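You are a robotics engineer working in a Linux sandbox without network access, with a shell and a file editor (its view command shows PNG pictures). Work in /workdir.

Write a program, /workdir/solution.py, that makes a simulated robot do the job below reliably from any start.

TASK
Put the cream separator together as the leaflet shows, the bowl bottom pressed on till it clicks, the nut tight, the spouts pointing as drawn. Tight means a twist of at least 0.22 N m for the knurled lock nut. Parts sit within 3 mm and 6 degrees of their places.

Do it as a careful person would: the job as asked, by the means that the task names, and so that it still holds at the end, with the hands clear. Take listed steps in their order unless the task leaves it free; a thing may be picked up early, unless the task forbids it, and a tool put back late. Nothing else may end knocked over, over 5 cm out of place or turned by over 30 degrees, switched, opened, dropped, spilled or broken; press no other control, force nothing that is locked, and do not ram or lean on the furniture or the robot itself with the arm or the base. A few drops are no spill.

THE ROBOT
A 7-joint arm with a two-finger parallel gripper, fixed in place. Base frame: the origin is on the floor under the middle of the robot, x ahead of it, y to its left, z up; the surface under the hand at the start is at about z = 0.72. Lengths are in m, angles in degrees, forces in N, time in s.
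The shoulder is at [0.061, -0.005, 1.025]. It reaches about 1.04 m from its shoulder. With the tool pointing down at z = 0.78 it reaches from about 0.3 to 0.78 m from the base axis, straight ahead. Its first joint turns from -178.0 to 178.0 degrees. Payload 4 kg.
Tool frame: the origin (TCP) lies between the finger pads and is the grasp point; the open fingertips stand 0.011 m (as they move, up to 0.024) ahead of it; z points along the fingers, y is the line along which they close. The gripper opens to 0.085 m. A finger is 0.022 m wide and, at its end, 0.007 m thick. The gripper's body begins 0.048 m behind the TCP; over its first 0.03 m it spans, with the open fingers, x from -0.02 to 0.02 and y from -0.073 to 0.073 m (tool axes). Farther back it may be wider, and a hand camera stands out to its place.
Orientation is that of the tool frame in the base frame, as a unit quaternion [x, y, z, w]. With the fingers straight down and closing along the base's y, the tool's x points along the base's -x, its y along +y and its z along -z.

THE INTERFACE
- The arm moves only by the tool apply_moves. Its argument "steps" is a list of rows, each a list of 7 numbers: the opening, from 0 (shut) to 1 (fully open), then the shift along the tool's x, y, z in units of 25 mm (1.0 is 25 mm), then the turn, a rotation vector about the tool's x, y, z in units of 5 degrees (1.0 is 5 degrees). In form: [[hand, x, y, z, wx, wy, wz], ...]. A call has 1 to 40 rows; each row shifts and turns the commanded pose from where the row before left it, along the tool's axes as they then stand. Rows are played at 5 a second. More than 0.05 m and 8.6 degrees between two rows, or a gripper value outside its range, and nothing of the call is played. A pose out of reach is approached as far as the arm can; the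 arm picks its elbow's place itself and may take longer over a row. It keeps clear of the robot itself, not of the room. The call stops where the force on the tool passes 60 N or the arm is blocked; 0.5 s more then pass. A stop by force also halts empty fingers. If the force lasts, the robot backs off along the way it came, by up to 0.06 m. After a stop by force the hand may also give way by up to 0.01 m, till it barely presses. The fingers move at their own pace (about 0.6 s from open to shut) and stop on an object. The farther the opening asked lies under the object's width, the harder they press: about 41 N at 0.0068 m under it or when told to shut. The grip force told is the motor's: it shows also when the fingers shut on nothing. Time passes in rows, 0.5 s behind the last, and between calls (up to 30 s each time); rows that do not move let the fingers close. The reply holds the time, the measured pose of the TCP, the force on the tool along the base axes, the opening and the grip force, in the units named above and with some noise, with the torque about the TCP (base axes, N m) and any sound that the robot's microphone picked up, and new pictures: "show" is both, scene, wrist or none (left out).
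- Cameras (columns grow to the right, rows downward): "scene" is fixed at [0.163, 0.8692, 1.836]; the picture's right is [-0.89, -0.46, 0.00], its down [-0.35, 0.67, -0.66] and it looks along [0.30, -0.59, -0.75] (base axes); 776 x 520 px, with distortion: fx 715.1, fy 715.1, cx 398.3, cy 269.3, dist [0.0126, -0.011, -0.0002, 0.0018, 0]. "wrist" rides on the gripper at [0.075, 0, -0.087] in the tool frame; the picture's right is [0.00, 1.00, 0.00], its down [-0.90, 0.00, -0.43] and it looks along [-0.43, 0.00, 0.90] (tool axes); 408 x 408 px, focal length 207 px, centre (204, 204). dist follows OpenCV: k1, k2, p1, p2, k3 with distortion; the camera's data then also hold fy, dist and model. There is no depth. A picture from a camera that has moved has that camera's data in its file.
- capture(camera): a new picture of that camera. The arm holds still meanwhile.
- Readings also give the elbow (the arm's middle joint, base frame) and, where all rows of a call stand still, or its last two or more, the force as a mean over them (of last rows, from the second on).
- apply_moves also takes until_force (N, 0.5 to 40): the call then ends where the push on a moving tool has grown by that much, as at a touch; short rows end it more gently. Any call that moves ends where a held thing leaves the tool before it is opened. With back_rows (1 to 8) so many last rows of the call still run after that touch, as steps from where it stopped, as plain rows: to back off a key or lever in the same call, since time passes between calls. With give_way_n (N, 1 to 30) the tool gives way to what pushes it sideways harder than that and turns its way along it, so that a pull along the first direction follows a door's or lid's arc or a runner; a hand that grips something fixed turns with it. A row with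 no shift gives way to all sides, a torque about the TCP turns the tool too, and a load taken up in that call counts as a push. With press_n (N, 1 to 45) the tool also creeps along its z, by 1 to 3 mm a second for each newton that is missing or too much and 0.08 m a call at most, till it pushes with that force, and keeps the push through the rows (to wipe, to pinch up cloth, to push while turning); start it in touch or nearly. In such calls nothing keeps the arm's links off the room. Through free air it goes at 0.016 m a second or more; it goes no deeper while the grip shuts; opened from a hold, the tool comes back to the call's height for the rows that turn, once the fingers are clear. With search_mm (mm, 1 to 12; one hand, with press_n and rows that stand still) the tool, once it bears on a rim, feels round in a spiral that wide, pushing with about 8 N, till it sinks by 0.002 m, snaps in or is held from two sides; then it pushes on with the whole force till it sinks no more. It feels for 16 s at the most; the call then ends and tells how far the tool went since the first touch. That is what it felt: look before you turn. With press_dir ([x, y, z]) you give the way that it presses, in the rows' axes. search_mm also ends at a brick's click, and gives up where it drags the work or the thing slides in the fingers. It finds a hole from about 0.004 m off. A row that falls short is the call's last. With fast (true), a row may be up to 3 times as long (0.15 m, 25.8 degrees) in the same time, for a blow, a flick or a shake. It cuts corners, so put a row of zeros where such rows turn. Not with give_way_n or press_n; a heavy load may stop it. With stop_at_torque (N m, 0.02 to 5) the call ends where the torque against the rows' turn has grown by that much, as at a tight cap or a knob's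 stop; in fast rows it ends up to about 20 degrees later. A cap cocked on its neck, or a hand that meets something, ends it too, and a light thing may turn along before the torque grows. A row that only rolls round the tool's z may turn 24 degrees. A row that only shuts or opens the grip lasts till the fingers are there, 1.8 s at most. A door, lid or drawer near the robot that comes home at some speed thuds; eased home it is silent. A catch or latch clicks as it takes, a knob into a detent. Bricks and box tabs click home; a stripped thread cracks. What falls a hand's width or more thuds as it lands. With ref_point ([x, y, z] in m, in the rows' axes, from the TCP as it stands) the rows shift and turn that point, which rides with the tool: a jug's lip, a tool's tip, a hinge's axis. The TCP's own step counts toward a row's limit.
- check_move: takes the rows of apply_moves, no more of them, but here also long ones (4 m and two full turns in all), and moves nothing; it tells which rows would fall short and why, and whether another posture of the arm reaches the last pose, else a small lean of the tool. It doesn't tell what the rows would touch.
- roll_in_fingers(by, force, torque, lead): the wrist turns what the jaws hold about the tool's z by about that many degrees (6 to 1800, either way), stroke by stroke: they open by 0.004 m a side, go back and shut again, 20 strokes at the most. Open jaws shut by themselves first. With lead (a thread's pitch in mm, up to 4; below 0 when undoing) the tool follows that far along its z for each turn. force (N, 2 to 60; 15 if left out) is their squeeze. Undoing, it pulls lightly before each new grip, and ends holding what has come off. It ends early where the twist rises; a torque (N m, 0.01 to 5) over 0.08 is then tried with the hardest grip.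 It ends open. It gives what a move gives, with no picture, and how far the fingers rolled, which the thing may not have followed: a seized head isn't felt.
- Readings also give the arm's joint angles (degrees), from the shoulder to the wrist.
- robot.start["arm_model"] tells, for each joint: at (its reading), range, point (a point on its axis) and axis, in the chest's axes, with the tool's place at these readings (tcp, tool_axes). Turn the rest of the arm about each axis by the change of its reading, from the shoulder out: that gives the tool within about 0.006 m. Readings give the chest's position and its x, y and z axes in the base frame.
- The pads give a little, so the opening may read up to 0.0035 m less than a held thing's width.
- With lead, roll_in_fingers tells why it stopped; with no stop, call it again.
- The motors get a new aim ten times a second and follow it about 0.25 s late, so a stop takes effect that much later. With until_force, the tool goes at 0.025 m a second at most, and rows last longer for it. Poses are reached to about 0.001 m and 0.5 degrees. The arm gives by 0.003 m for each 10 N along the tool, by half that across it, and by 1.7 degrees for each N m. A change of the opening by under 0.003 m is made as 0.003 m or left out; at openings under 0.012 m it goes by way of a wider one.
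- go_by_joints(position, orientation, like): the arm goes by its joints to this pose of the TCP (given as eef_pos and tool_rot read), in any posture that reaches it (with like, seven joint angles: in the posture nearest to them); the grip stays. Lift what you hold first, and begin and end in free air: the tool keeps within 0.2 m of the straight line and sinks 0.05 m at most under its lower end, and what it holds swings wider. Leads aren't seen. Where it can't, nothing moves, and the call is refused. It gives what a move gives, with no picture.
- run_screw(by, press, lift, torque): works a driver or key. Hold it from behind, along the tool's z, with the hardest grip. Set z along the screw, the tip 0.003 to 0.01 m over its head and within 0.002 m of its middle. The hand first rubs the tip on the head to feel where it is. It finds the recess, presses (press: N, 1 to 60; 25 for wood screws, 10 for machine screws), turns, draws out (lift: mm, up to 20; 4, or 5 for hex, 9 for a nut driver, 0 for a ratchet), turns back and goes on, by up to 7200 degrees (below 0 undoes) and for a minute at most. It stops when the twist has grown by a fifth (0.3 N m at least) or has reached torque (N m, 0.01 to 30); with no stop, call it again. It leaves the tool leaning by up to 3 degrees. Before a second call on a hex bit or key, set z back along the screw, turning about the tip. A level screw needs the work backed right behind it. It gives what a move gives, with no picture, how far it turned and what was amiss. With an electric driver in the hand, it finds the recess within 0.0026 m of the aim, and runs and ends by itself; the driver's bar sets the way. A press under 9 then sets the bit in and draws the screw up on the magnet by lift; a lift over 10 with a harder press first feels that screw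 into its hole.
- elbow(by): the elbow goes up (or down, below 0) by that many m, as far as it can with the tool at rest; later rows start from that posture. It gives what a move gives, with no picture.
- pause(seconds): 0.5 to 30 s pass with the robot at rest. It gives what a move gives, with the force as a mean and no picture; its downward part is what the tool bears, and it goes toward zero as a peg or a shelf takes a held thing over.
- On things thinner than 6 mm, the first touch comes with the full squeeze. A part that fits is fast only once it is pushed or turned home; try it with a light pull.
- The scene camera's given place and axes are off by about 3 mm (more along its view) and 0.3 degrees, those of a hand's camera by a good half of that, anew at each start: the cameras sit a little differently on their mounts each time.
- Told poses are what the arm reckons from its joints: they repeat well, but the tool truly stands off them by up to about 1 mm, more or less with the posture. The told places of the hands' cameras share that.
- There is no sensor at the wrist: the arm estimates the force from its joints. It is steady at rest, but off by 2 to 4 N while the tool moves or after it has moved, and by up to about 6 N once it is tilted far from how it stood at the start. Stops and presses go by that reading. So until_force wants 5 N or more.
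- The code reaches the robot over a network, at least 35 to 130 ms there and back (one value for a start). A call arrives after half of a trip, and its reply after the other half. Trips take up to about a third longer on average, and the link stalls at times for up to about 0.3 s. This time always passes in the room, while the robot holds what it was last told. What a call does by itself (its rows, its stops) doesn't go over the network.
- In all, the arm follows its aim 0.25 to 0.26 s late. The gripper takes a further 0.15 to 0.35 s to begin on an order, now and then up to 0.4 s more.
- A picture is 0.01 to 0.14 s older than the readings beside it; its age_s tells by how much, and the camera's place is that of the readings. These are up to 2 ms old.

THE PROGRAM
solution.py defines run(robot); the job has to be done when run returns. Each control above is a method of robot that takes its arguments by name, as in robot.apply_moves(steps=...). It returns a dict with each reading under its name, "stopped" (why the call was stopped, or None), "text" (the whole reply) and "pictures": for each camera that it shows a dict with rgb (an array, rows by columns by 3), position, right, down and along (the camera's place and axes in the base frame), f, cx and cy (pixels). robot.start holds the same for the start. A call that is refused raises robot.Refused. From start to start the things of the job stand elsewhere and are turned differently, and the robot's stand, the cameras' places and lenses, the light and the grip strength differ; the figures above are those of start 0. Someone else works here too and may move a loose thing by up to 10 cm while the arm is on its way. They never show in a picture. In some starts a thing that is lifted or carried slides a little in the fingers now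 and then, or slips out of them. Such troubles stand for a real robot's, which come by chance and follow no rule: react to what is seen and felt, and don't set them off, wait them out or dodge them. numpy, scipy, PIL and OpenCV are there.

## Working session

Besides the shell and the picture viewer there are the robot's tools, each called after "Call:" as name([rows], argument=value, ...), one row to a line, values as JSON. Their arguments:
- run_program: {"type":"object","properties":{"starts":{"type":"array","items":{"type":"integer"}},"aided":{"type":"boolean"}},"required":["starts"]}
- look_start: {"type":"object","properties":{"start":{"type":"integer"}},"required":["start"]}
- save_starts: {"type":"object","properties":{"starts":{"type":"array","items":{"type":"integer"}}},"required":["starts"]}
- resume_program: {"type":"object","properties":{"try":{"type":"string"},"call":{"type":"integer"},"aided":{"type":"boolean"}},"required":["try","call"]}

Start 0 reads:
t: 0.0
eef_pos: [0.4856, 0.244, 1.0542]
tool_rot: [0.001, 1.0, 0.0, 0.0]
ft_force: [0.0, 0.0, 0.0]
ft_torque: [0.0, 0.0, 0.0]
width: 0.0851
gripper_force: 0.1
joint angles: [15.5, 27.2, -24.0, 71.8, 10.8, 83.1, 141.6]
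elbow: [0.2451, 0.0449, 1.3999]
chest position: [0.0, -0.0001, 1.0249]
chest axes: [[1.0, -0.0002, 0.0], [0.0002, 1.0, 0.0], [0.0, 0.0, 1.0]]
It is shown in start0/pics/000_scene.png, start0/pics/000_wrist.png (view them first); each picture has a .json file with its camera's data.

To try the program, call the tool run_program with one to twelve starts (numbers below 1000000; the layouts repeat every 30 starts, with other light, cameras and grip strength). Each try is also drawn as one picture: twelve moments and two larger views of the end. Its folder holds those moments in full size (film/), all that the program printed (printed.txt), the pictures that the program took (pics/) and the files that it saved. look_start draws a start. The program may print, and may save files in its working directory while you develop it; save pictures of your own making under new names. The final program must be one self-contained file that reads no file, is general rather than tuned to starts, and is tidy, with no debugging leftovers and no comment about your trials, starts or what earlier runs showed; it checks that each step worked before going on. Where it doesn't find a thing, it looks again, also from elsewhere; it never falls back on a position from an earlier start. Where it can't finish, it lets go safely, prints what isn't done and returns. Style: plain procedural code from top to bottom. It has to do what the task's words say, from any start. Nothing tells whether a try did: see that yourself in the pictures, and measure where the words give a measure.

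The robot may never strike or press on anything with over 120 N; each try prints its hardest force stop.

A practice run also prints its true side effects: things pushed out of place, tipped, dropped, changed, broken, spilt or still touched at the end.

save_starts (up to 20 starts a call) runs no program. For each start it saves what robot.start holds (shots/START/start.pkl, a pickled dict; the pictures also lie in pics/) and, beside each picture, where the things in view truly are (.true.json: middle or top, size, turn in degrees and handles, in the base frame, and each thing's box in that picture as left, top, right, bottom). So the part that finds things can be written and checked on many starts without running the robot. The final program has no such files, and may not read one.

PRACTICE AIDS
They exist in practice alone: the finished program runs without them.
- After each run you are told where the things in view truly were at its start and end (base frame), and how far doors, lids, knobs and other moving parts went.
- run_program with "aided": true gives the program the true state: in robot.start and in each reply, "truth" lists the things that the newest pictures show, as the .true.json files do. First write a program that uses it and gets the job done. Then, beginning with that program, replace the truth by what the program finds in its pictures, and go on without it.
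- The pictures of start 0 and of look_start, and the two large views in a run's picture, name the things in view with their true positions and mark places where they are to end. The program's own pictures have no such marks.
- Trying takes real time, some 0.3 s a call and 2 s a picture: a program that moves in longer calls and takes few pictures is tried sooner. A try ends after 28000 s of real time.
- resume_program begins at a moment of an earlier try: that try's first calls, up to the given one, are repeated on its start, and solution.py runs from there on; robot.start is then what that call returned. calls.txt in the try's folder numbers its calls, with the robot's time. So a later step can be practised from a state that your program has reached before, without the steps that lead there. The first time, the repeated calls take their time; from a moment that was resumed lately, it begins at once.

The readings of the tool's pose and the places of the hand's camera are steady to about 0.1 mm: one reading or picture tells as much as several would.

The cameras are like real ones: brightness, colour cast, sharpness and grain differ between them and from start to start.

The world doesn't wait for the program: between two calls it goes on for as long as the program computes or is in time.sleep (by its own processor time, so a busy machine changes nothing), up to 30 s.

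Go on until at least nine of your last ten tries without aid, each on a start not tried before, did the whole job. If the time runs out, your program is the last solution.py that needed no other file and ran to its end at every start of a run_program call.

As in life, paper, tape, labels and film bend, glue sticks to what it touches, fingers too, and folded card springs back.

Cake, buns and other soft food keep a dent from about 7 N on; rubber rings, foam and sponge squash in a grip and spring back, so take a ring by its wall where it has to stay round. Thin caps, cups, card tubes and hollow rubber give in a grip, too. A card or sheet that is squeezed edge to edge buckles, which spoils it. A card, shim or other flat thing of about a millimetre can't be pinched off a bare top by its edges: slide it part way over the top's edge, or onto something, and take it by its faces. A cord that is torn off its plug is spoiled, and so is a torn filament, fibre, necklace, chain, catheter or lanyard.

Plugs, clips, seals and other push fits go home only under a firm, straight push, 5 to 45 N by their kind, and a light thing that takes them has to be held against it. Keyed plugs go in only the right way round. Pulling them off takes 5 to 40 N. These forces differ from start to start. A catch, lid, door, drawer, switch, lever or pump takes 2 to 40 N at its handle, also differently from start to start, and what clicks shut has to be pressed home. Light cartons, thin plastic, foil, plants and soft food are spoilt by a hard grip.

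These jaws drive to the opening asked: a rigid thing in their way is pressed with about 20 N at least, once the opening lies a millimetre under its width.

```bash
cd /workdir; ls -laR . | head -50; cat start0/pics/*.json; nproc; free -g; python3 -c "import cv2, scipy, numpy; print(cv2.__version__, scipy.__version__, numpy.__version__)"
```

```text
.:
total 16
drwxr-xr-x  4 agent agent 4096 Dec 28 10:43 .
drwxr-xr-x 22 root  root  4096 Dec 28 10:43 ..
drwxr-xr-x  2 agent agent 4096 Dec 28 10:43 pics
drwxr-xr-x  3 agent agent 4096 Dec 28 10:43 start0

./pics:
total 8
drwxr-xr-x 2 agent agent 4096 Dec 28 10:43 .
drwxr-xr-x 4 agent agent 4096 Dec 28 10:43 ..

./start0:
total 12
drwxr-xr-x 3 agent agent 4096 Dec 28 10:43 .
drwxr-xr-x 4 agent agent 4096 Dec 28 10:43 ..
drwxr-xr-x 2 agent agent 4096 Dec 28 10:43 pics

./start0/pics:
total 904
drwxr-xr-x 2 agent agent   4096 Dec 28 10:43 .
drwxr-xr-x 3 agent agent   4096 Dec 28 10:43 ..
-rw-r--r-- 1 agent agent    271 Jan  1  1970 000_scene.json
-rw-r--r-- 1 agent agent 651256 Jan  1  1970 000_scene.png
-rw-r--r-- 1 agent agent    196 Jan  1  1970 000_wrist.json
-rw-r--r-- 1 agent agent 254035 Jan  1  1970 000_wrist.png
{"position": [0.163, 0.8692, 1.836], "right": [-0.887, -0.4617, 0.0], "down": [-0.3466, 0.666, -0.6606], "along": [0.305, -0.586, -0.7508], "f": 715.1, "cx": 398.3, "cy": 269.3, "fy": 715.1, "dist": [0.0126, -0.011, -0.0002, 0.0018, 0], "model": "radial", "age_s": 0.077}{"position": [0.4101, 0.2442, 1.1416], "right": [0.0006, 1.0, -0.0014], "down": [0.9025, 0.0001, 0.4308], "along": [0.4308, -0.0015, -0.9025], "f": 206.8, "cx": 204.0, "cy": 204.0, "age_s": 0.038}2
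               total        used        free      shared  buff/cache   available
Mem:               3           0           3           0           0           3
Swap:              0           0           0
4.12.0 1.16.1 2.3.5
```

View /workdir/start0/pics/000_scene.png

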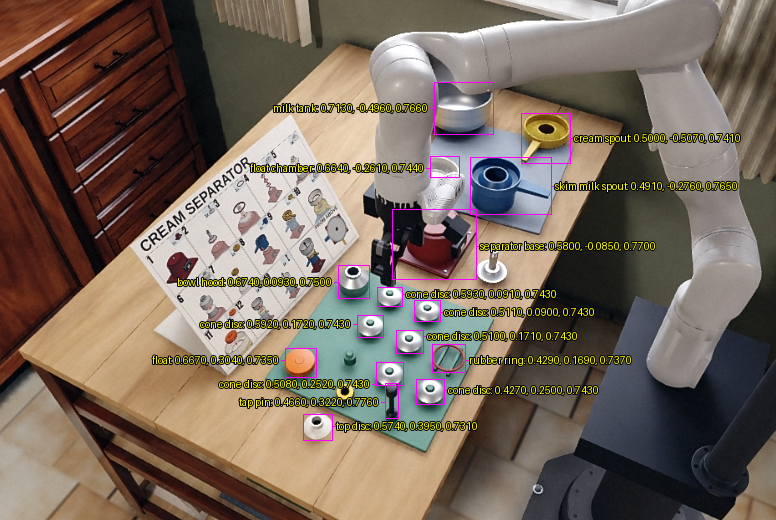

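View /workdir/start0/pics/000_wrist.png

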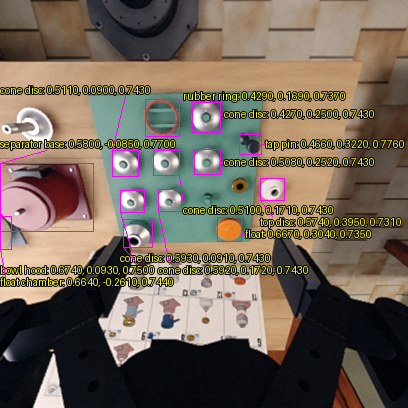

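Call:
save_starts(starts=[0,1,2,3,4,5,6,7,8,9,10,11,12,13,14,15,16,17,18,19])

```text
shots/0: start.pkl, pics/000_scene.true.json, pics/000_wrist.true.json
shots/1: start.pkl, pics/000_scene.true.json, pics/000_wrist.true.json
shots/2: start.pkl, pics/000_scene.true.json, pics/000_wrist.true.json
shots/3: start.pkl, pics/000_scene.true.json, pics/000_wrist.true.json
shots/4: start.pkl, pics/000_scene.true.json, pics/000_wrist.true.json
shots/5: start.pkl, pics/000_scene.true.json, pics/000_wrist.true.json
shots/6: start.pkl, pics/000_scene.true.json, pics/000_wrist.true.json
shots/7: start.pkl, pics/000_scene.true.json, pics/000_wrist.true.json
shots/8: start.pkl, pics/000_scene.true.json, pics/000_wrist.true.json
shots/9: start.pkl, pics/000_scene.true.json, pics/000_wrist.true.json
shots/10: start.pkl, pics/000_scene.true.json, pics/000_wrist.true.json
shots/11: start.pkl, pics/000_scene.true.json, pics/000_wrist.true.json
shots/12: start.pkl, pics/000_scene.true.json, pics/000_wrist.true.json
shots/13: start.pkl, pics/000_scene.true.json, pics/000_wrist.true.json
shots/14: start.pkl, pics/000_scene.true.json, pics/000_wrist.true.json
shots/15: start.pkl, pics/000_scene.true.json, pics/000_wrist.true.json
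shots/16: start.pkl, pics/000_scene.true.json, pics/000_wrist.true.json
shots/17: start.pkl, pics/000_scene.true.json, pics/000_wrist.true.json
shots/18: start.pkl, pics/000_scene.true.json, pics/000_wrist.true.json
shots/19: start.pkl, pics/000_scene.true.json, pics/000_wrist.true.json
```

Call:
look_start(start=1)

```text
t: 0.0
eef_pos: [0.3203, 0.3303, 1.0977]
tool_rot: [0.001, 1.0, 0.0, 0.0]
ft_force: [0.0, 0.0, 0.0]
ft_torque: [0.0, 0.0, 0.0]
width: 0.0851
gripper_force: 0.2
joint angles: [53.5, 14.6, 2.7, 79.9, -0.6, 85.5, 129.0]
elbow: [0.128, 0.083, 1.4322]
chest position: [-0.0001, 0.0001, 1.0249]
chest axes: [[1.0, 0.0, 0.0], [0.0, 1.0, 0.0], [0.0, 0.0, 1.0]]
pictures: runs/002_start1/pics/000_scene.png, runs/002_start1/pics/000_wrist.png
```

```bash
cd /workdir; ls -R shots/0; cat shots/0/pics/000_scene.true.json; echo; python3 -c "
import pickle
s=pickle.load(open('shots/0/start.pkl','rb'))
for k,v in s.items():
    if k!='pictures': print(k,v)
print({k:{a:(b if a!='rgb' else b.shape) for a,b in v.items()} for k,v in s['pictures'].items()})
"
```

```text
shots/0:
pics
start.pkl

shots/0/pics:
000_scene.json
000_scene.png
000_scene.true.json
000_wrist.json
000_wrist.png
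000_wrist.true.json
{"time_s": 0.0, "things": [{"name": "separator base", "centre": [0.58, -0.085, 0.77], "size": [0.148, 0.132, 0.1], "yaw": -90.0, "tilt": 0, "foot_top_z": [0.72, 0.82], "box": [392, 209, 476, 279]}, {"name": "rubber ring", "centre": [0.429, 0.169, 0.737], "size": [0.061, 0.061, 0.004], "yaw": -89.0, "tilt": 0, "foot_top_z": [0.735, 0.739], "box": [432, 344, 465, 372]}, {"name": "cone disc", "centre": [0.427, 0.25, 0.743], "size": [0.05, 0.05, 0.011], "yaw": -89.0, "tilt": 0, "foot_top_z": [0.738, 0.748], "box": [416, 379, 444, 404]}, {"name": "cone disc", "centre": [0.511, 0.09, 0.743], "size": [0.05, 0.05, 0.011], "yaw": -89.0, "tilt": 0, "foot_top_z": [0.738, 0.748], "box": [414, 300, 440, 321]}, {"name": "cone disc", "centre": [0.51, 0.171, 0.743], "size": [0.05, 0.05, 0.011], "yaw": -89.0, "tilt": 0, "foot_top_z": [0.738, 0.748], "box": [396, 330, 423, 353]}, {"name": "cone disc", "centre": [0.508, 0.252, 0.743], "size": [0.05, 0.05, 0.011], "yaw": -89.0, "tilt": 0, "foot_top_z": [0.738, 0.748], "box": [376, 362, 403, 385]}, {"name": "cone disc", "centre": [0.593, 0.091, 0.743], "size": [0.05, 0.05, 0.011], "yaw": -89.0, "tilt": 0, "foot_top_z": [0.738, 0.748], "box": [377, 287, 402, 306]}, {"name": "cone disc", "centre": [0.592, 0.172, 0.743], "size": [0.05, 0.05, 0.011], "yaw": -89.0, "tilt": 0, "foot_top_z": [0.738, 0.748], "box": [357, 315, 383, 337]}, {"name": "top disc", "centre": [0.574, 0.395, 0.731], "size": [0.05, 0.05, 0.021], "yaw": 178.0, "tilt": 0, "foot_top_z": [0.72, 0.741], "box": [303, 414, 332, 440]}, {"name": "bowl hood", "centre": [0.674, 0.093, 0.75], "size": [0.06, 0.06, 0.046], "yaw": -89.0, "tilt": 0, "foot_top_z": [0.727, 0.772], "box": [338, 265, 369, 298]}, {"name": "skim milk spout", "centre": [0.491, -0.276, 0.765], "size":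 [0.11, 0.177, 0.077], "yaw": -85.0, "tilt": 0, "foot_top_z": [0.727, 0.804], "box": [470, 157, 551, 214]}, {"name": "cream spout", "centre": [0.5, -0.507, 0.741], "size": [0.11, 0.177, 0.029], "yaw": 175.0, "tilt": 0, "foot_top_z": [0.727, 0.756], "box": [521, 113, 570, 163]}, {"name": "float chamber", "centre": [0.664, -0.261, 0.744], "size": [0.11, 0.11, 0.035], "yaw": -85.0, "tilt": 0, "foot_top_z": [0.727, 0.762], "box": [430, 156, 459, 177]}, {"name": "float", "centre": [0.667, 0.304, 0.735], "size": [0.056, 0.056, 0.017], "yaw": 106.0, "tilt": 0, "foot_top_z": [0.727, 0.744], "box": [285, 348, 316, 377]}, {"name": "milk tank", "centre": [0.713, -0.496, 0.766], "size": [0.159, 0.159, 0.082], "yaw": -173.0, "tilt": 7, "foot_top_z": [0.713, 0.82], "box": [434, 82, 493, 134]}, {"name": "tap pin", "centre": [0.466, 0.322, 0.776], "size": [0.02, 0.02, 0.097], "yaw": -89.0, "tilt": 0, "foot_top_z": [0.728, 0.825], "box": [385, 383, 398, 418]}]}
stopped None
text t: 0.0
eef_pos: [0.4856, 0.244, 1.0542]
tool_rot: [0.001, 1.0, 0.0, 0.0]
ft_force: [0.0, 0.0, 0.0]
ft_torque: [0.0, 0.0, 0.0]
width: 0.0851
gripper_force: 0.1
joint angles: [15.5, 27.2, -24.0, 71.8, 10.8, 83.1, 141.6]
elbow: [0.2451, 0.0449, 1.3999]
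chest position: [0.0, -0.0001, 1.0249]
chest axes: [[1.0, -0.0002, 0.0], [0.0002, 1.0, 0.0], [0.0, 0.0, 1.0]]
t 0.0
eef_pos [0.4856, 0.244, 1.0542]
tool_rot [0.001, 1.0, 0.0, 0.0]
ft_force [0.0, 0.0, 0.0]
ft_torque [0.0, 0.0, 0.0]
width 0.0851
gripper_force 0.1
joint angles [15.5, 27.2, -24.0, 71.8, 10.8, 83.1, 141.6]
elbow [0.2451, 0.0449, 1.3999]
chest position [0.0, -0.0001, 1.0249]
chest axes [[1.0, -0.0002, 0.0], [0.0002, 1.0, 0.0], [0.0, 0.0, 1.0]]
arm_model {'at': [15.5, 27.22, -23.96, 71.81, 10.78, 83.13, 141.59], 'range': [[-175.0, 175.0], [-126.0, 126.0], [-175.0, 175.0], [2.0, 145.0], [-175.0, 175.0], [-117.0, 117.0], [-175.0, 175.0]], 'point': [[0.06, 0.0, -0.1284], [0.0614, -0.0052, 0.0], [0.1559, 0.0144, 0.1871], [0.2448, 0.0451, 0.3753], [0.4033, 0.1786, 0.3516], [0.4856, 0.244, 0.339], [0.4855, 0.2442, 0.1715]], 'axis': [[0.0, 0.0, 1.0], [-0.2673, 0.9636, 0.0], [-0.4408, -0.1223, -0.8892], [-0.5923, 0.784, 0.1858], [-0.7784, -0.6163, 0.1195], [-0.6208, 0.784, 0.0002], [0.0, -0.0002, 1.0]], 'slides': [False, False, False, False, False, False, False], 'tcp': [0.4855, 0.2442, 0.0295], 'tool_axes': [[-1.0, 0.0007, 0.0], [0.0007, 1.0, 0.0002], [0.0, 0.0002, -1.0]]}
{'scene': {'position': array([0.163 , 0.8692, 1.836 ]), 'right': array([-0.887 , -0.4617,  0.    ]), 'down': array([-0.3466,  0.666 , -0.6606]), 'along': array([ 0.305 , -0.586 , -0.7508]), 'f': 715.1, 'cx': 398.3, 'cy': 269.3, 'fy': 715.1, 'dist': array([ 0.0126, -0.011 , -0.0002,  0.0018,  0.    ]), 'model': 'radial', 'age_s': 0.077, 'rgb': (520, 776, 3)}, 'wrist': {'position': array([0.4101, 0.2442, 1.1416]), 'right': array([ 6.0e-04,  1.0e+00, -1.4e-03]), 'down': array([9.025e-01, 1.000e-04, 4.308e-01]), 'along': array([ 0.4308, -0.0015, -0.9025]), 'f': 206.8, 'cx': 204.0, 'cy': 204.0, 'age_s':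 0.038, 'rgb': (408, 408, 3)}}
```

View /workdir/runs/002_start1/pics/000_scene.png

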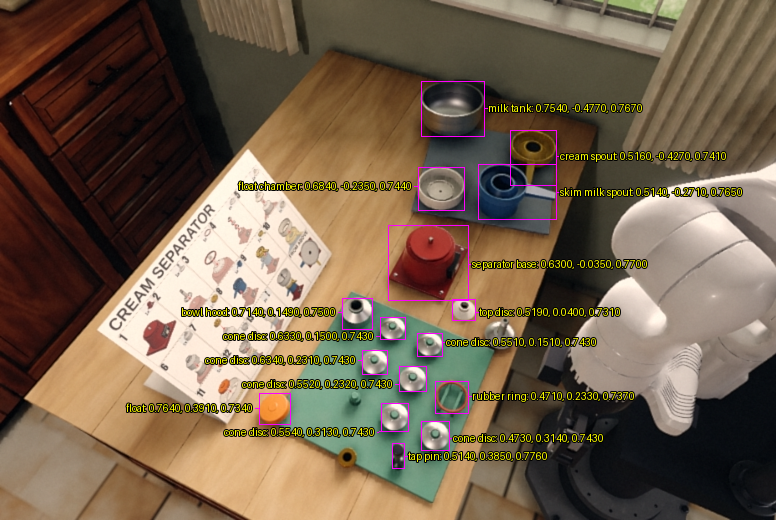

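View /workdir/shots/0/pics/000_scene.png

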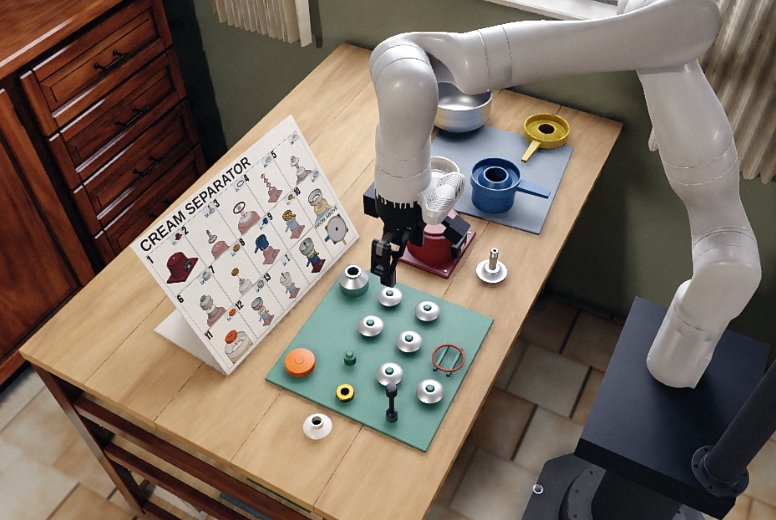

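Call:
save_starts(starts=[20,21,22,23,24,25,26,27,28,29])

```text
shots/20: start.pkl, pics/000_scene.true.json, pics/000_wrist.true.json
shots/21: start.pkl, pics/000_scene.true.json, pics/000_wrist.true.json
shots/22: start.pkl, pics/000_scene.true.json, pics/000_wrist.true.json
shots/23: start.pkl, pics/000_scene.true.json, pics/000_wrist.true.json
shots/24: start.pkl, pics/000_scene.true.json, pics/000_wrist.true.json
shots/25: start.pkl, pics/000_scene.true.json, pics/000_wrist.true.json
shots/26: start.pkl, pics/000_scene.true.json, pics/000_wrist.true.json
shots/27: start.pkl, pics/000_scene.true.json, pics/000_wrist.true.json
shots/28: start.pkl, pics/000_scene.true.json, pics/000_wrist.true.json
shots/29: start.pkl, pics/000_scene.true.json, pics/000_wrist.true.json
```

```bash
cd /workdir; mkdir -p dev; cat > dev/mont.py <<'E'
import sys,cv2,numpy as np
def mont(files,out,cols,scale=1.0,crop=None,labels=None):
    ims=[]
    for i,f in enumerate(files):
        im=cv2.imread(f) if isinstance(f,str) else f
        if crop: im=im[crop[1]:crop[3],crop[0]:crop[2]]
        im=cv2.resize(im,None,fx=scale,fy=scale,interpolation=cv2.INTER_CUBIC if scale>1 else cv2.INTER_AREA)
        if labels: cv2.putText(im,str(labels[i]),(5,18),0,0.6,(0,255,255),2)
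        ims.append(im)
    h=max(i.shape[0] for i in ims);w=max(i.shape[1] for i in ims)
    rows=(len(ims)+cols-1)//cols
    o=np.zeros((rows*h,cols*w,3),np.uint8)
    for i,im in enumerate(ims):
        o[i//cols*h:i//cols*h+im.shape[0],i%cols*w:i%cols*w+im.shape[1]]=im
    cv2.imwrite(out,o)
E
cd dev; python3 -c "
from mont import *
mont([f'../shots/{i}/pics/000_scene.png' for i in range(2,11)],'m1.png',3,1.0,(60,30,680,520),list(range(2,11)))
mont([f'../shots/{i}/pics/000_scene.png' for i in range(11,20)],'m2.png',3,1.0,(60,30,680,520),list(range(11,20)))
"
```

```text
(no output)
```

View /workdir/dev/m1.png

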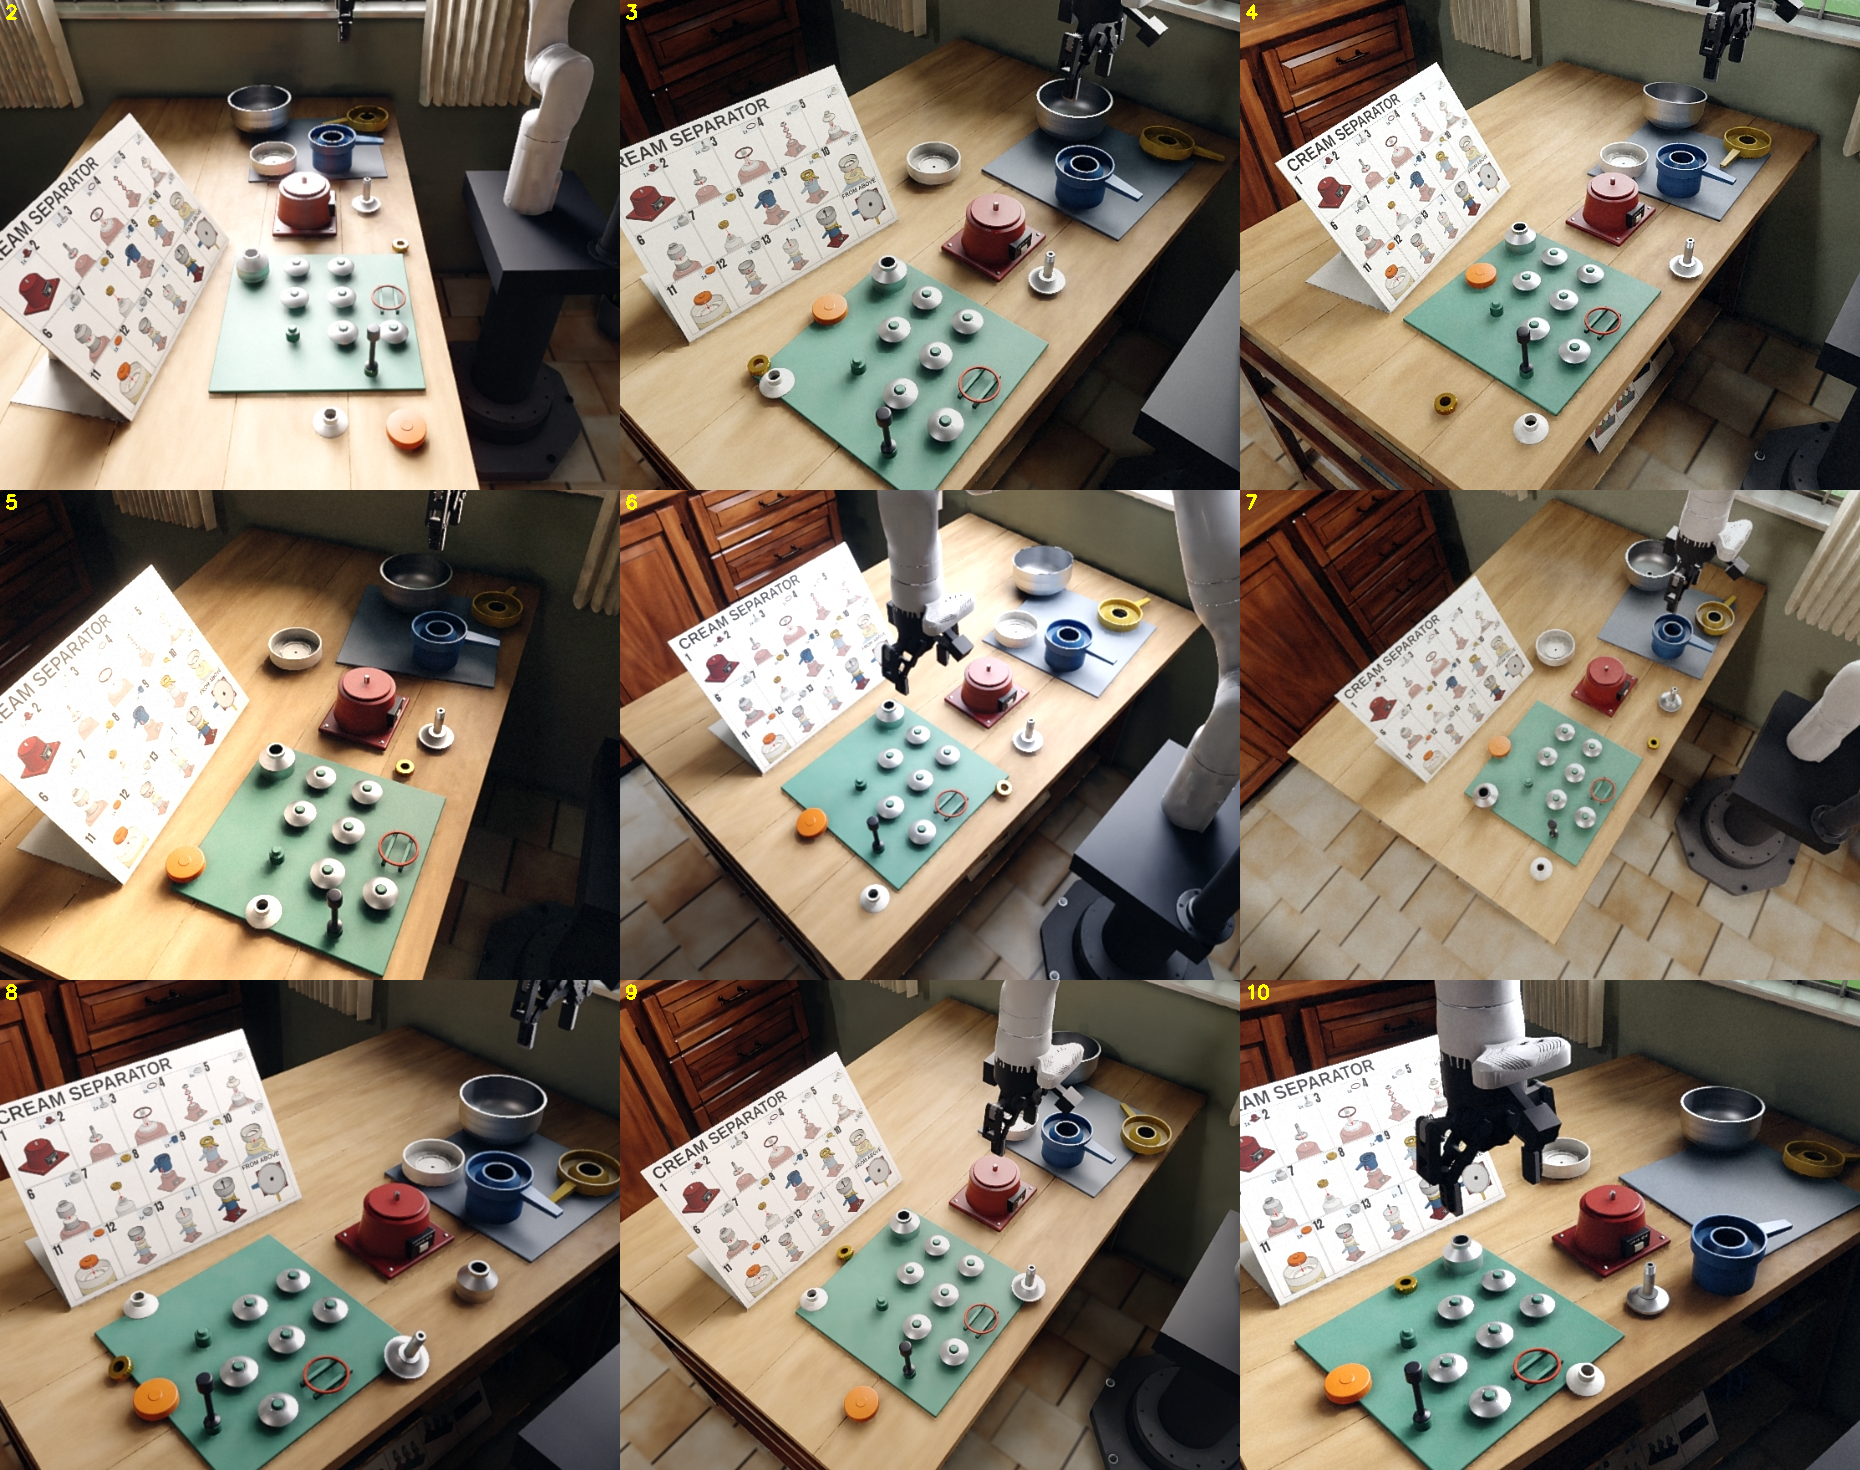

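```bash
cd /workdir/dev; python3 -c "
from mont import *
mont([f'../shots/{i}/pics/000_scene.png' for i in range(20,30)],'m3.png',4,0.75,(60,30,680,520),list(range(20,30)))
"
python3 - <<'E'
import json,pickle,numpy as np
names={}
for s in range(30):
    th={}
    for c in ('scene','wrist'):
        for t in json.load(open(f'../shots/{s}/pics/000_{c}.true.json'))['things']:
            th[(t['name'],tuple(t['centre']))]=t
    st=pickle.load(open(f'../shots/{s}/start.pkl','rb'))
    for (n,c),t in th.items():
        if n!='cone disc': names.setdefault(n,[]).append((s,c,t['yaw'],t['tilt'],t['foot_top_z'],t['size']))
for n,l in names.items():
    print(n,l[0][5],len(l))
    print('  ',' | '.join(f"{s}:{c[0]:.2f},{c[1]:.2f} y{int(y)} t{t} z{z[0]:.3f}" for s,c,y,t,z,_ in l))
E
```

```text
separator base [0.148, 0.132, 0.1] 30
   0:0.58,-0.09 y-90 t0 z0.720 | 1:0.63,-0.04 y-90 t0 z0.720 | 2:0.53,0.01 y-90 t0 z0.720 | 3:0.53,0.07 y-90 t0 z0.720 | 4:0.63,0.12 y-90 t0 z0.720 | 5:0.58,-0.04 y-90 t0 z0.720 | 6:0.53,0.01 y-90 t0 z0.720 | 7:0.58,0.12 y-90 t0 z0.720 | 8:0.53,0.07 y-90 t0 z0.720 | 9:0.58,0.12 y-90 t0 z0.720 | 10:0.63,-0.04 y-90 t0 z0.720 | 11:0.63,0.07 y-90 t0 z0.720 | 12:0.68,0.01 y-90 t0 z0.720 | 13:0.51,0.32 y-45 t0 z0.720 | 14:0.68,0.01 y-90 t0 z0.720 | 15:0.58,-0.04 y-90 t0 z0.720 | 16:0.43,0.21 y-90 t0 z0.720 | 17:0.63,-0.04 y-90 t0 z0.720 | 18:0.58,0.01 y-90 t0 z0.720 | 19:0.53,0.12 y-90 t0 z0.720 | 20:0.63,-0.04 y-90 t0 z0.720 | 21:0.58,-0.04 y-90 t0 z0.720 | 22:0.58,0.01 y-90 t0 z0.720 | 23:0.58,0.12 y-90 t0 z0.720 | 24:0.63,0.12 y-90 t0 z0.720 | 25:0.58,0.01 y-90 t0 z0.720 | 26:0.63,0.01 y-90 t0 z0.720 | 27:0.58,-0.09 y-90 t0 z0.720 | 28:0.58,0.07 y-90 t0 z0.720 | 29:0.53,0.12 y-90 t0 z0.720
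rubber ring [0.061, 0.061, 0.004] 30
   0:0.43,0.17 y-89 t0 z0.735 | 1:0.47,0.23 y-91 t0 z0.735 | 2:0.38,0.28 y-90 t0 z0.735 | 3:0.36,0.32 y-87 t0 z0.735 | 4:0.48,0.38 y-90 t0 z0.735 | 5:0.43,0.23 y-90 t0 z0.735 | 6:0.39,0.28 y-89 t0 z0.735 | 7:0.43,0.38 y-90 t0 z0.735 | 8:0.38,0.33 y-88 t0 z0.735 | 9:0.43,0.38 y-90 t0 z0.735 | 10:0.48,0.23 y-82 t0 z0.735 | 11:0.48,0.34 y-90 t0 z0.735 | 12:0.53,0.28 y-90 t0 z0.735 | 13:0.22,0.41 y-42 t0 z0.735 | 14:0.53,0.28 y-90 t0 z0.735 | 15:0.42,0.23 y-88 t0 z0.735 | 16:0.28,0.48 y-90 t0 z0.735 | 17:0.48,0.23 y-91 t0 z0.735 | 18:0.43,0.28 y-90 t0 z0.735 | 19:0.38,0.38 y-90 t0 z0.735 | 20:0.46,0.23 y-92 t0 z0.735 | 21:0.43,0.23 y-90 t0 z0.735 | 22:0.41,0.28 y-86 t0 z0.735 | 23:0.42,0.37 y-85 t0 z0.735 | 24:0.48,0.39 y-93 t0 z0.735 | 25:0.42,0.28 y-93 t0 z0.735 | 26:0.48,0.28 y-90 t0 z0.735 | 27:0.43,0.18 y-90 t0 z0.735 | 28:0.43,0.31 y-88 t0 z0.735 | 29:0.39,0.37 y-85 t0 z0.735
top disc [0.05, 0.05, 0.021] 30
   0:0.57,0.40 y178 t0 z0.720 | 1:0.52,0.04 y82 t0 z0.720 | 2:0.48,0.51 y-150 t0 z0.720 | 3:0.60,0.51 y149 t0 z0.727 | 4:0.46,0.60 y-162 t0 z0.720 | 5:0.57,0.39 y161 t0 z0.727 | 6:0.37,0.50 y67 t0 z0.720 | 7:0.45,0.61 y40 t0 z0.720 | 8:0.66,0.45 y-130 t0 z0.727 | 9:0.70,0.52 y55 t0 z0.727 | 10:0.42,0.19 y144 t11 z0.718 | 11:0.73,0.38 y-81 t0 z0.727 | 12:0.60,0.51 y38 t0 z0.720 | 13:0.30,0.69 y177 t0 z0.727 | 14:0.54,0.08 y-141 t0 z0.720 | 15:0.64,0.43 y-24 t14 z0.718 | 16:0.55,0.56 y-148 t0 z0.727 | 17:0.53,0.45 y-136 t0 z0.720 | 18:0.67,0.32 y-48 t0 z0.727 | 19:0.60,0.57 y66 t11 z0.718 | 20:0.61,0.44 y132 t0 z0.720 | 21:0.45,0.46 y-119 t0 z0.720 | 22:0.57,0.37 y-86 t0 z0.738 | 23:0.45,0.21 y51 t0 z0.720 | 24:0.43,0.31 y-176 t13 z0.719 | 25:0.62,0.42 y-167 t16 z0.725 | 26:0.63,0.45 y-36 t0 z0.727 | 27:0.63,0.27 y-100 t15 z0.725 |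 28:0.62,0.52 y-144 t10 z0.718 | 29:0.35,0.52 y-13 t0 z0.727
bowl hood [0.06, 0.06, 0.046] 30
   0:0.67,0.09 y-89 t0 z0.727 | 1:0.71,0.15 y-91 t0 z0.727 | 2:0.62,0.20 y-90 t0 z0.727 | 3:0.61,0.25 y-87 t0 z0.727 | 4:0.72,0.30 y-90 t0 z0.727 | 5:0.67,0.15 y-90 t0 z0.727 | 6:0.64,0.21 y-89 t0 z0.727 | 7:0.65,0.54 y-88 t0 z0.727 | 8:0.37,0.05 y22 t0 z0.720 | 9:0.67,0.30 y-90 t0 z0.727 | 10:0.73,0.18 y-82 t0 z0.727 | 11:0.47,0.11 y35 t0 z0.720 | 12:0.52,-0.04 y33 t0 z0.720 | 13:0.44,0.54 y-42 t0 z0.727 | 14:0.84,-0.06 y-174 t0 z0.720 | 15:0.42,0.10 y-119 t0 z0.727 | 16:0.61,0.20 y-24 t0 z0.720 | 17:0.46,-0.07 y-48 t0 z0.720 | 18:0.44,0.08 y-120 t0 z0.720 | 19:0.62,0.30 y-90 t0 z0.727 | 20:0.84,-0.11 y61 t0 z0.720 | 21:0.76,-0.11 y106 t0 z0.720 | 22:0.67,0.39 y15 t0 z0.727 | 23:0.57,0.58 y54 t11 z0.718 | 24:0.80,0.12 y-89 t0 z0.720 | 25:0.66,0.18 y-93 t0 z0.727 | 26:0.87,0.03 y9 t0 z0.720 | 27:0.67,0.10 y-90 t0 z0.727 | 28:0.43,0.08 y11 t0 z0.720 | 29:0.64,0.30 y-85 t0 z0.727
skim milk spout [0.11, 0.177, 0.077] 30
   0:0.49,-0.28 y-85 t0 z0.727 | 1:0.51,-0.27 y-78 t0 z0.727 | 2:0.44,-0.20 y-87 t0 z0.727 | 3:0.45,-0.15 y-92 t0 z0.727 | 4:0.54,-0.07 y-88 t0 z0.727 | 5:0.47,-0.26 y-82 t0 z0.727 | 6:0.44,-0.21 y-86 t0 z0.727 | 7:0.47,-0.11 y-85 t0 z0.727 | 8:0.45,-0.12 y-89 t0 z0.727 | 9:0.49,-0.08 y-95 t0 z0.727 | 10:0.45,-0.14 y-10 t0 z0.720 | 11:0.52,-0.12 y-89 t0 z0.727 | 12:0.58,-0.18 y-93 t0 z0.727 | 13:0.58,0.08 y-46 t0 z0.727 | 14:0.51,-0.11 y-161 t8 z0.708 | 15:0.50,-0.21 y-97 t0 z0.727 | 16:0.34,0.04 y-90 t0 z0.727 | 17:0.55,-0.23 y-94 t0 z0.727 | 18:0.41,-0.08 y-9 t0 z0.720 | 19:0.41,-0.08 y-92 t0 z0.727 | 20:0.54,-0.24 y-96 t0 z0.727 | 21:0.40,-0.17 y-166 t6 z0.711 | 22:0.48,-0.18 y-91 t0 z0.727 | 23:0.47,-0.09 y-86 t0 z0.727 | 24:0.53,-0.07 y-87 t0 z0.727 | 25:0.49,-0.19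 y-90 t0 z0.727 | 26:0.53,-0.20 y-89 t0 z0.727 | 27:0.49,-0.27 y-90 t0 z0.727 | 28:0.48,-0.14 y-90 t0 z0.727 | 29:0.36,0.10 y-169 t0 z0.720
cream spout [0.11, 0.177, 0.029] 30
   0:0.50,-0.51 y175 t0 z0.727 | 1:0.52,-0.43 y-168 t0 z0.727 | 2:0.41,-0.39 y99 t0 z0.727 | 3:0.39,-0.41 y-67 t9 z0.712 | 4:0.51,-0.27 y176 t0 z0.727 | 5:0.42,-0.49 y-9 t0 z0.727 | 6:0.45,-0.45 y-9 t0 z0.727 | 7:0.42,-0.29 y-8 t0 z0.727 | 8:0.42,-0.27 y-179 t0 z0.727 | 9:0.42,-0.26 y51 t0 z0.727 | 10:0.55,-0.52 y-20 t5 z0.715 | 11:0.47,-0.33 y-176 t0 z0.727 | 12:0.50,-0.38 y9 t0 z0.727 | 13:0.66,-0.10 y-87 t0 z0.727 | 14:0.53,-0.46 y-19 t6 z0.714 | 15:0.45,-0.35 y173 t0 z0.727 | 16:0.29,-0.17 y-96 t0 z0.727 | 17:0.47,-0.45 y-15 t0 z0.727 | 18:0.45,-0.45 y11 t5 z0.715 | 19:0.36,-0.26 y-139 t0 z0.727 | 20:0.47,-0.44 y-101 t0 z0.727 | 21:0.42,-0.45 y-3 t0 z0.727 | 22:0.44,-0.35 y-99 t0 z0.727 | 23:0.43,-0.34 y-76 t0 z0.727 | 24:0.46,-0.26 y-7 t0 z0.727 | 25:0.43,-0.42 y-73 t0 z0.727 | 26:0.48,-0.41 y-160 t0 z0.727 | 27:0.47,-0.46 y166 t0 z0.727 | 28:0.41,-0.37 y178 t5 z0.718 | 29:0.36,-0.28 y-5 t0 z0.727
float chamber [0.11, 0.11, 0.035] 30
   0:0.66,-0.26 y-85 t0 z0.727 | 1:0.68,-0.23 y-78 t0 z0.727 | 2:0.61,-0.19 y-87 t0 z0.727 | 3:0.76,-0.03 y-60 t0 z0.720 | 4:0.71,-0.06 y-88 t0 z0.727 | 5:0.78,-0.15 y1 t0 z0.720 | 6:0.61,-0.20 y-86 t0 z0.727 | 7:0.76,0.08 y96 t0 z0.720 | 8:0.62,-0.12 y-89 t0 z0.727 | 9:0.67,-0.10 y-95 t0 z0.727 | 10:0.87,-0.12 y-167 t0 z0.720 | 11:0.70,-0.11 y-89 t0 z0.727 | 12:0.76,-0.19 y-93 t0 z0.727 | 13:0.71,0.20 y-46 t0 z0.727 | 14:0.75,-0.18 y-90 t0 z0.727 | 15:0.67,-0.23 y-97 t0 z0.727 | 16:0.64,0.05 y111 t0 z0.720 | 17:0.91,-0.15 y13 t0 z0.720 | 18:0.68,-0.19 y-95 t0 z0.727 | 19:0.79,-0.03 y-145 t0 z0.720 | 20:0.71,-0.26 y-96 t0 z0.727 | 21:0.67,-0.26 y-92 t0 z0.727 | 22:0.66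,-0.18 y-91 t0 z0.727 | 23:0.64,-0.08 y-86 t0 z0.727 | 24:0.71,-0.06 y-87 t0 z0.727 | 25:0.66,-0.19 y-90 t0 z0.727 | 26:0.71,-0.20 y-89 t0 z0.727 | 27:0.42,-0.09 y-57 t0 z0.720 | 28:0.75,-0.08 y-175 t4 z0.719 | 29:0.62,-0.09 y-89 t0 z0.727
float [0.056, 0.056, 0.017] 30
   0:0.67,0.30 y106 t0 z0.727 | 1:0.76,0.39 y84 t14 z0.719 | 2:0.38,0.53 y55 t0 z0.720 | 3:0.64,0.36 y-51 t0 z0.727 | 4:0.72,0.41 y-50 t0 z0.727 | 5:0.71,0.37 y122 t0 z0.727 | 6:0.56,0.48 y171 t11 z0.719 | 7:0.71,0.42 y0 t0 z0.727 | 8:0.49,0.52 y89 t0 z0.727 | 9:0.50,0.62 y-95 t0 z0.720 | 10:0.60,0.43 y123 t0 z0.727 | 11:0.44,0.53 y162 t12 z0.717 | 12:0.78,0.42 y81 t0 z0.727 | 13:0.37,0.61 y132 t0 z0.727 | 14:0.79,0.45 y-112 t0 z0.727 | 15:0.56,0.41 y-113 t0 z0.727 | 16:0.51,0.73 y-31 t0 z0.720 | 17:0.74,0.38 y37 t0 z0.727 | 18:0.68,0.44 y94 t0 z0.727 | 19:0.44,0.63 y158 t0 z0.720 | 20:0.67,0.29 y86 t0 z0.727 | 21:0.62,0.50 y64 t0 z0.720 | 22:0.57,0.50 y-17 t8 z0.719 | 23:0.69,0.48 y-160 t0 z0.727 | 24:0.74,0.55 y42 t0 z0.727 | 25:0.71,0.40 y-75 t14 z0.718 | 26:0.60,0.54 y-107 t0 z0.720 | 27:0.67,0.41 y-81 t0 z0.720 | 28:0.68,0.44 y-67 t0 z0.727 | 29:0.56,0.53 y-116 t0 z0.727
milk tank [0.159, 0.159, 0.082] 30
   0:0.71,-0.50 y-173 t7 z0.713 | 1:0.75,-0.48 y123 t7 z0.716 | 2:0.66,-0.39 y108 t0 z0.727 | 3:0.62,-0.34 y165 t0 z0.727 | 4:0.72,-0.32 y79 t8 z0.714 | 5:0.61,-0.44 y-6 t0 z0.727 | 6:0.69,-0.41 y-76 t6 z0.714 | 7:0.67,-0.31 y-165 t0 z0.727 | 8:0.63,-0.31 y-171 t0 z0.727 | 9:0.68,-0.35 y-60 t6 z0.716 | 10:0.75,-0.43 y-176 t0 z0.727 | 11:0.76,-0.33 y88 t6 z0.714 | 12:0.72,-0.42 y-113 t0 z0.727 | 13:0.88,0.05 y172 t8 z0.714 | 14:0.73,-0.37 y105 t0 z0.727 | 15:0.64,-0.48 y38 t8 z0.712 | 16:0.54,-0.20 y-117 t7 z0.713 | 17:0.67,-0.50 y-9 t7 z0.716 | 18:0.67,-0.43 y42 t0 z0.727 | 19:0.63,-0.26 y-18 t0 z0.727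 | 20:0.70,-0.47 y85 t0 z0.727 | 21:0.67,-0.47 y16 t0 z0.727 | 22:0.66,-0.42 y-45 t0 z0.727 | 23:0.66,-0.26 y70 t0 z0.727 | 24:0.66,-0.31 y-77 t0 z0.727 | 25:0.64,-0.42 y98 t0 z0.727 | 26:0.72,-0.38 y115 t0 z0.727 | 27:0.69,-0.45 y83 t0 z0.727 | 28:0.64,-0.36 y72 t0 z0.727 | 29:0.62,-0.36 y124 t6 z0.713
tap pin [0.02, 0.02, 0.097] 30
   0:0.47,0.32 y-89 t0 z0.728 | 1:0.51,0.39 y-91 t0 z0.728 | 2:0.42,0.43 y-90 t0 z0.728 | 3:0.40,0.48 y-87 t0 z0.728 | 4:0.52,0.53 y-90 t0 z0.728 | 5:0.47,0.38 y-90 t0 z0.728 | 6:0.43,0.44 y-89 t0 z0.728 | 7:0.47,0.53 y-90 t0 z0.728 | 8:0.42,0.48 y-88 t0 z0.728 | 9:0.47,0.53 y-90 t0 z0.728 | 10:0.49,0.39 y-82 t0 z0.728 | 11:0.52,0.49 y-90 t0 z0.728 | 12:0.57,0.43 y-90 t0 z0.728 | 13:0.13,0.54 y-42 t0 z0.728 | 14:0.57,0.43 y-90 t0 z0.728 | 15:0.46,0.38 y-88 t0 z0.728 | 16:0.32,0.63 y-90 t0 z0.728 | 17:0.52,0.38 y-91 t0 z0.728 | 18:0.47,0.43 y-90 t0 z0.728 | 19:0.42,0.53 y-90 t0 z0.728 | 20:0.51,0.38 y-92 t0 z0.728 | 21:0.47,0.38 y-90 t0 z0.728 | 22:0.45,0.43 y-86 t0 z0.728 | 23:0.45,0.53 y-85 t0 z0.728 | 24:0.53,0.54 y-93 t0 z0.728 | 25:0.47,0.42 y-93 t0 z0.728 | 26:0.52,0.43 y-90 t0 z0.728 | 27:0.47,0.33 y-90 t0 z0.728 | 28:0.47,0.47 y-88 t0 z0.728 | 29:0.41,0.52 y-85 t0 z0.728
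```

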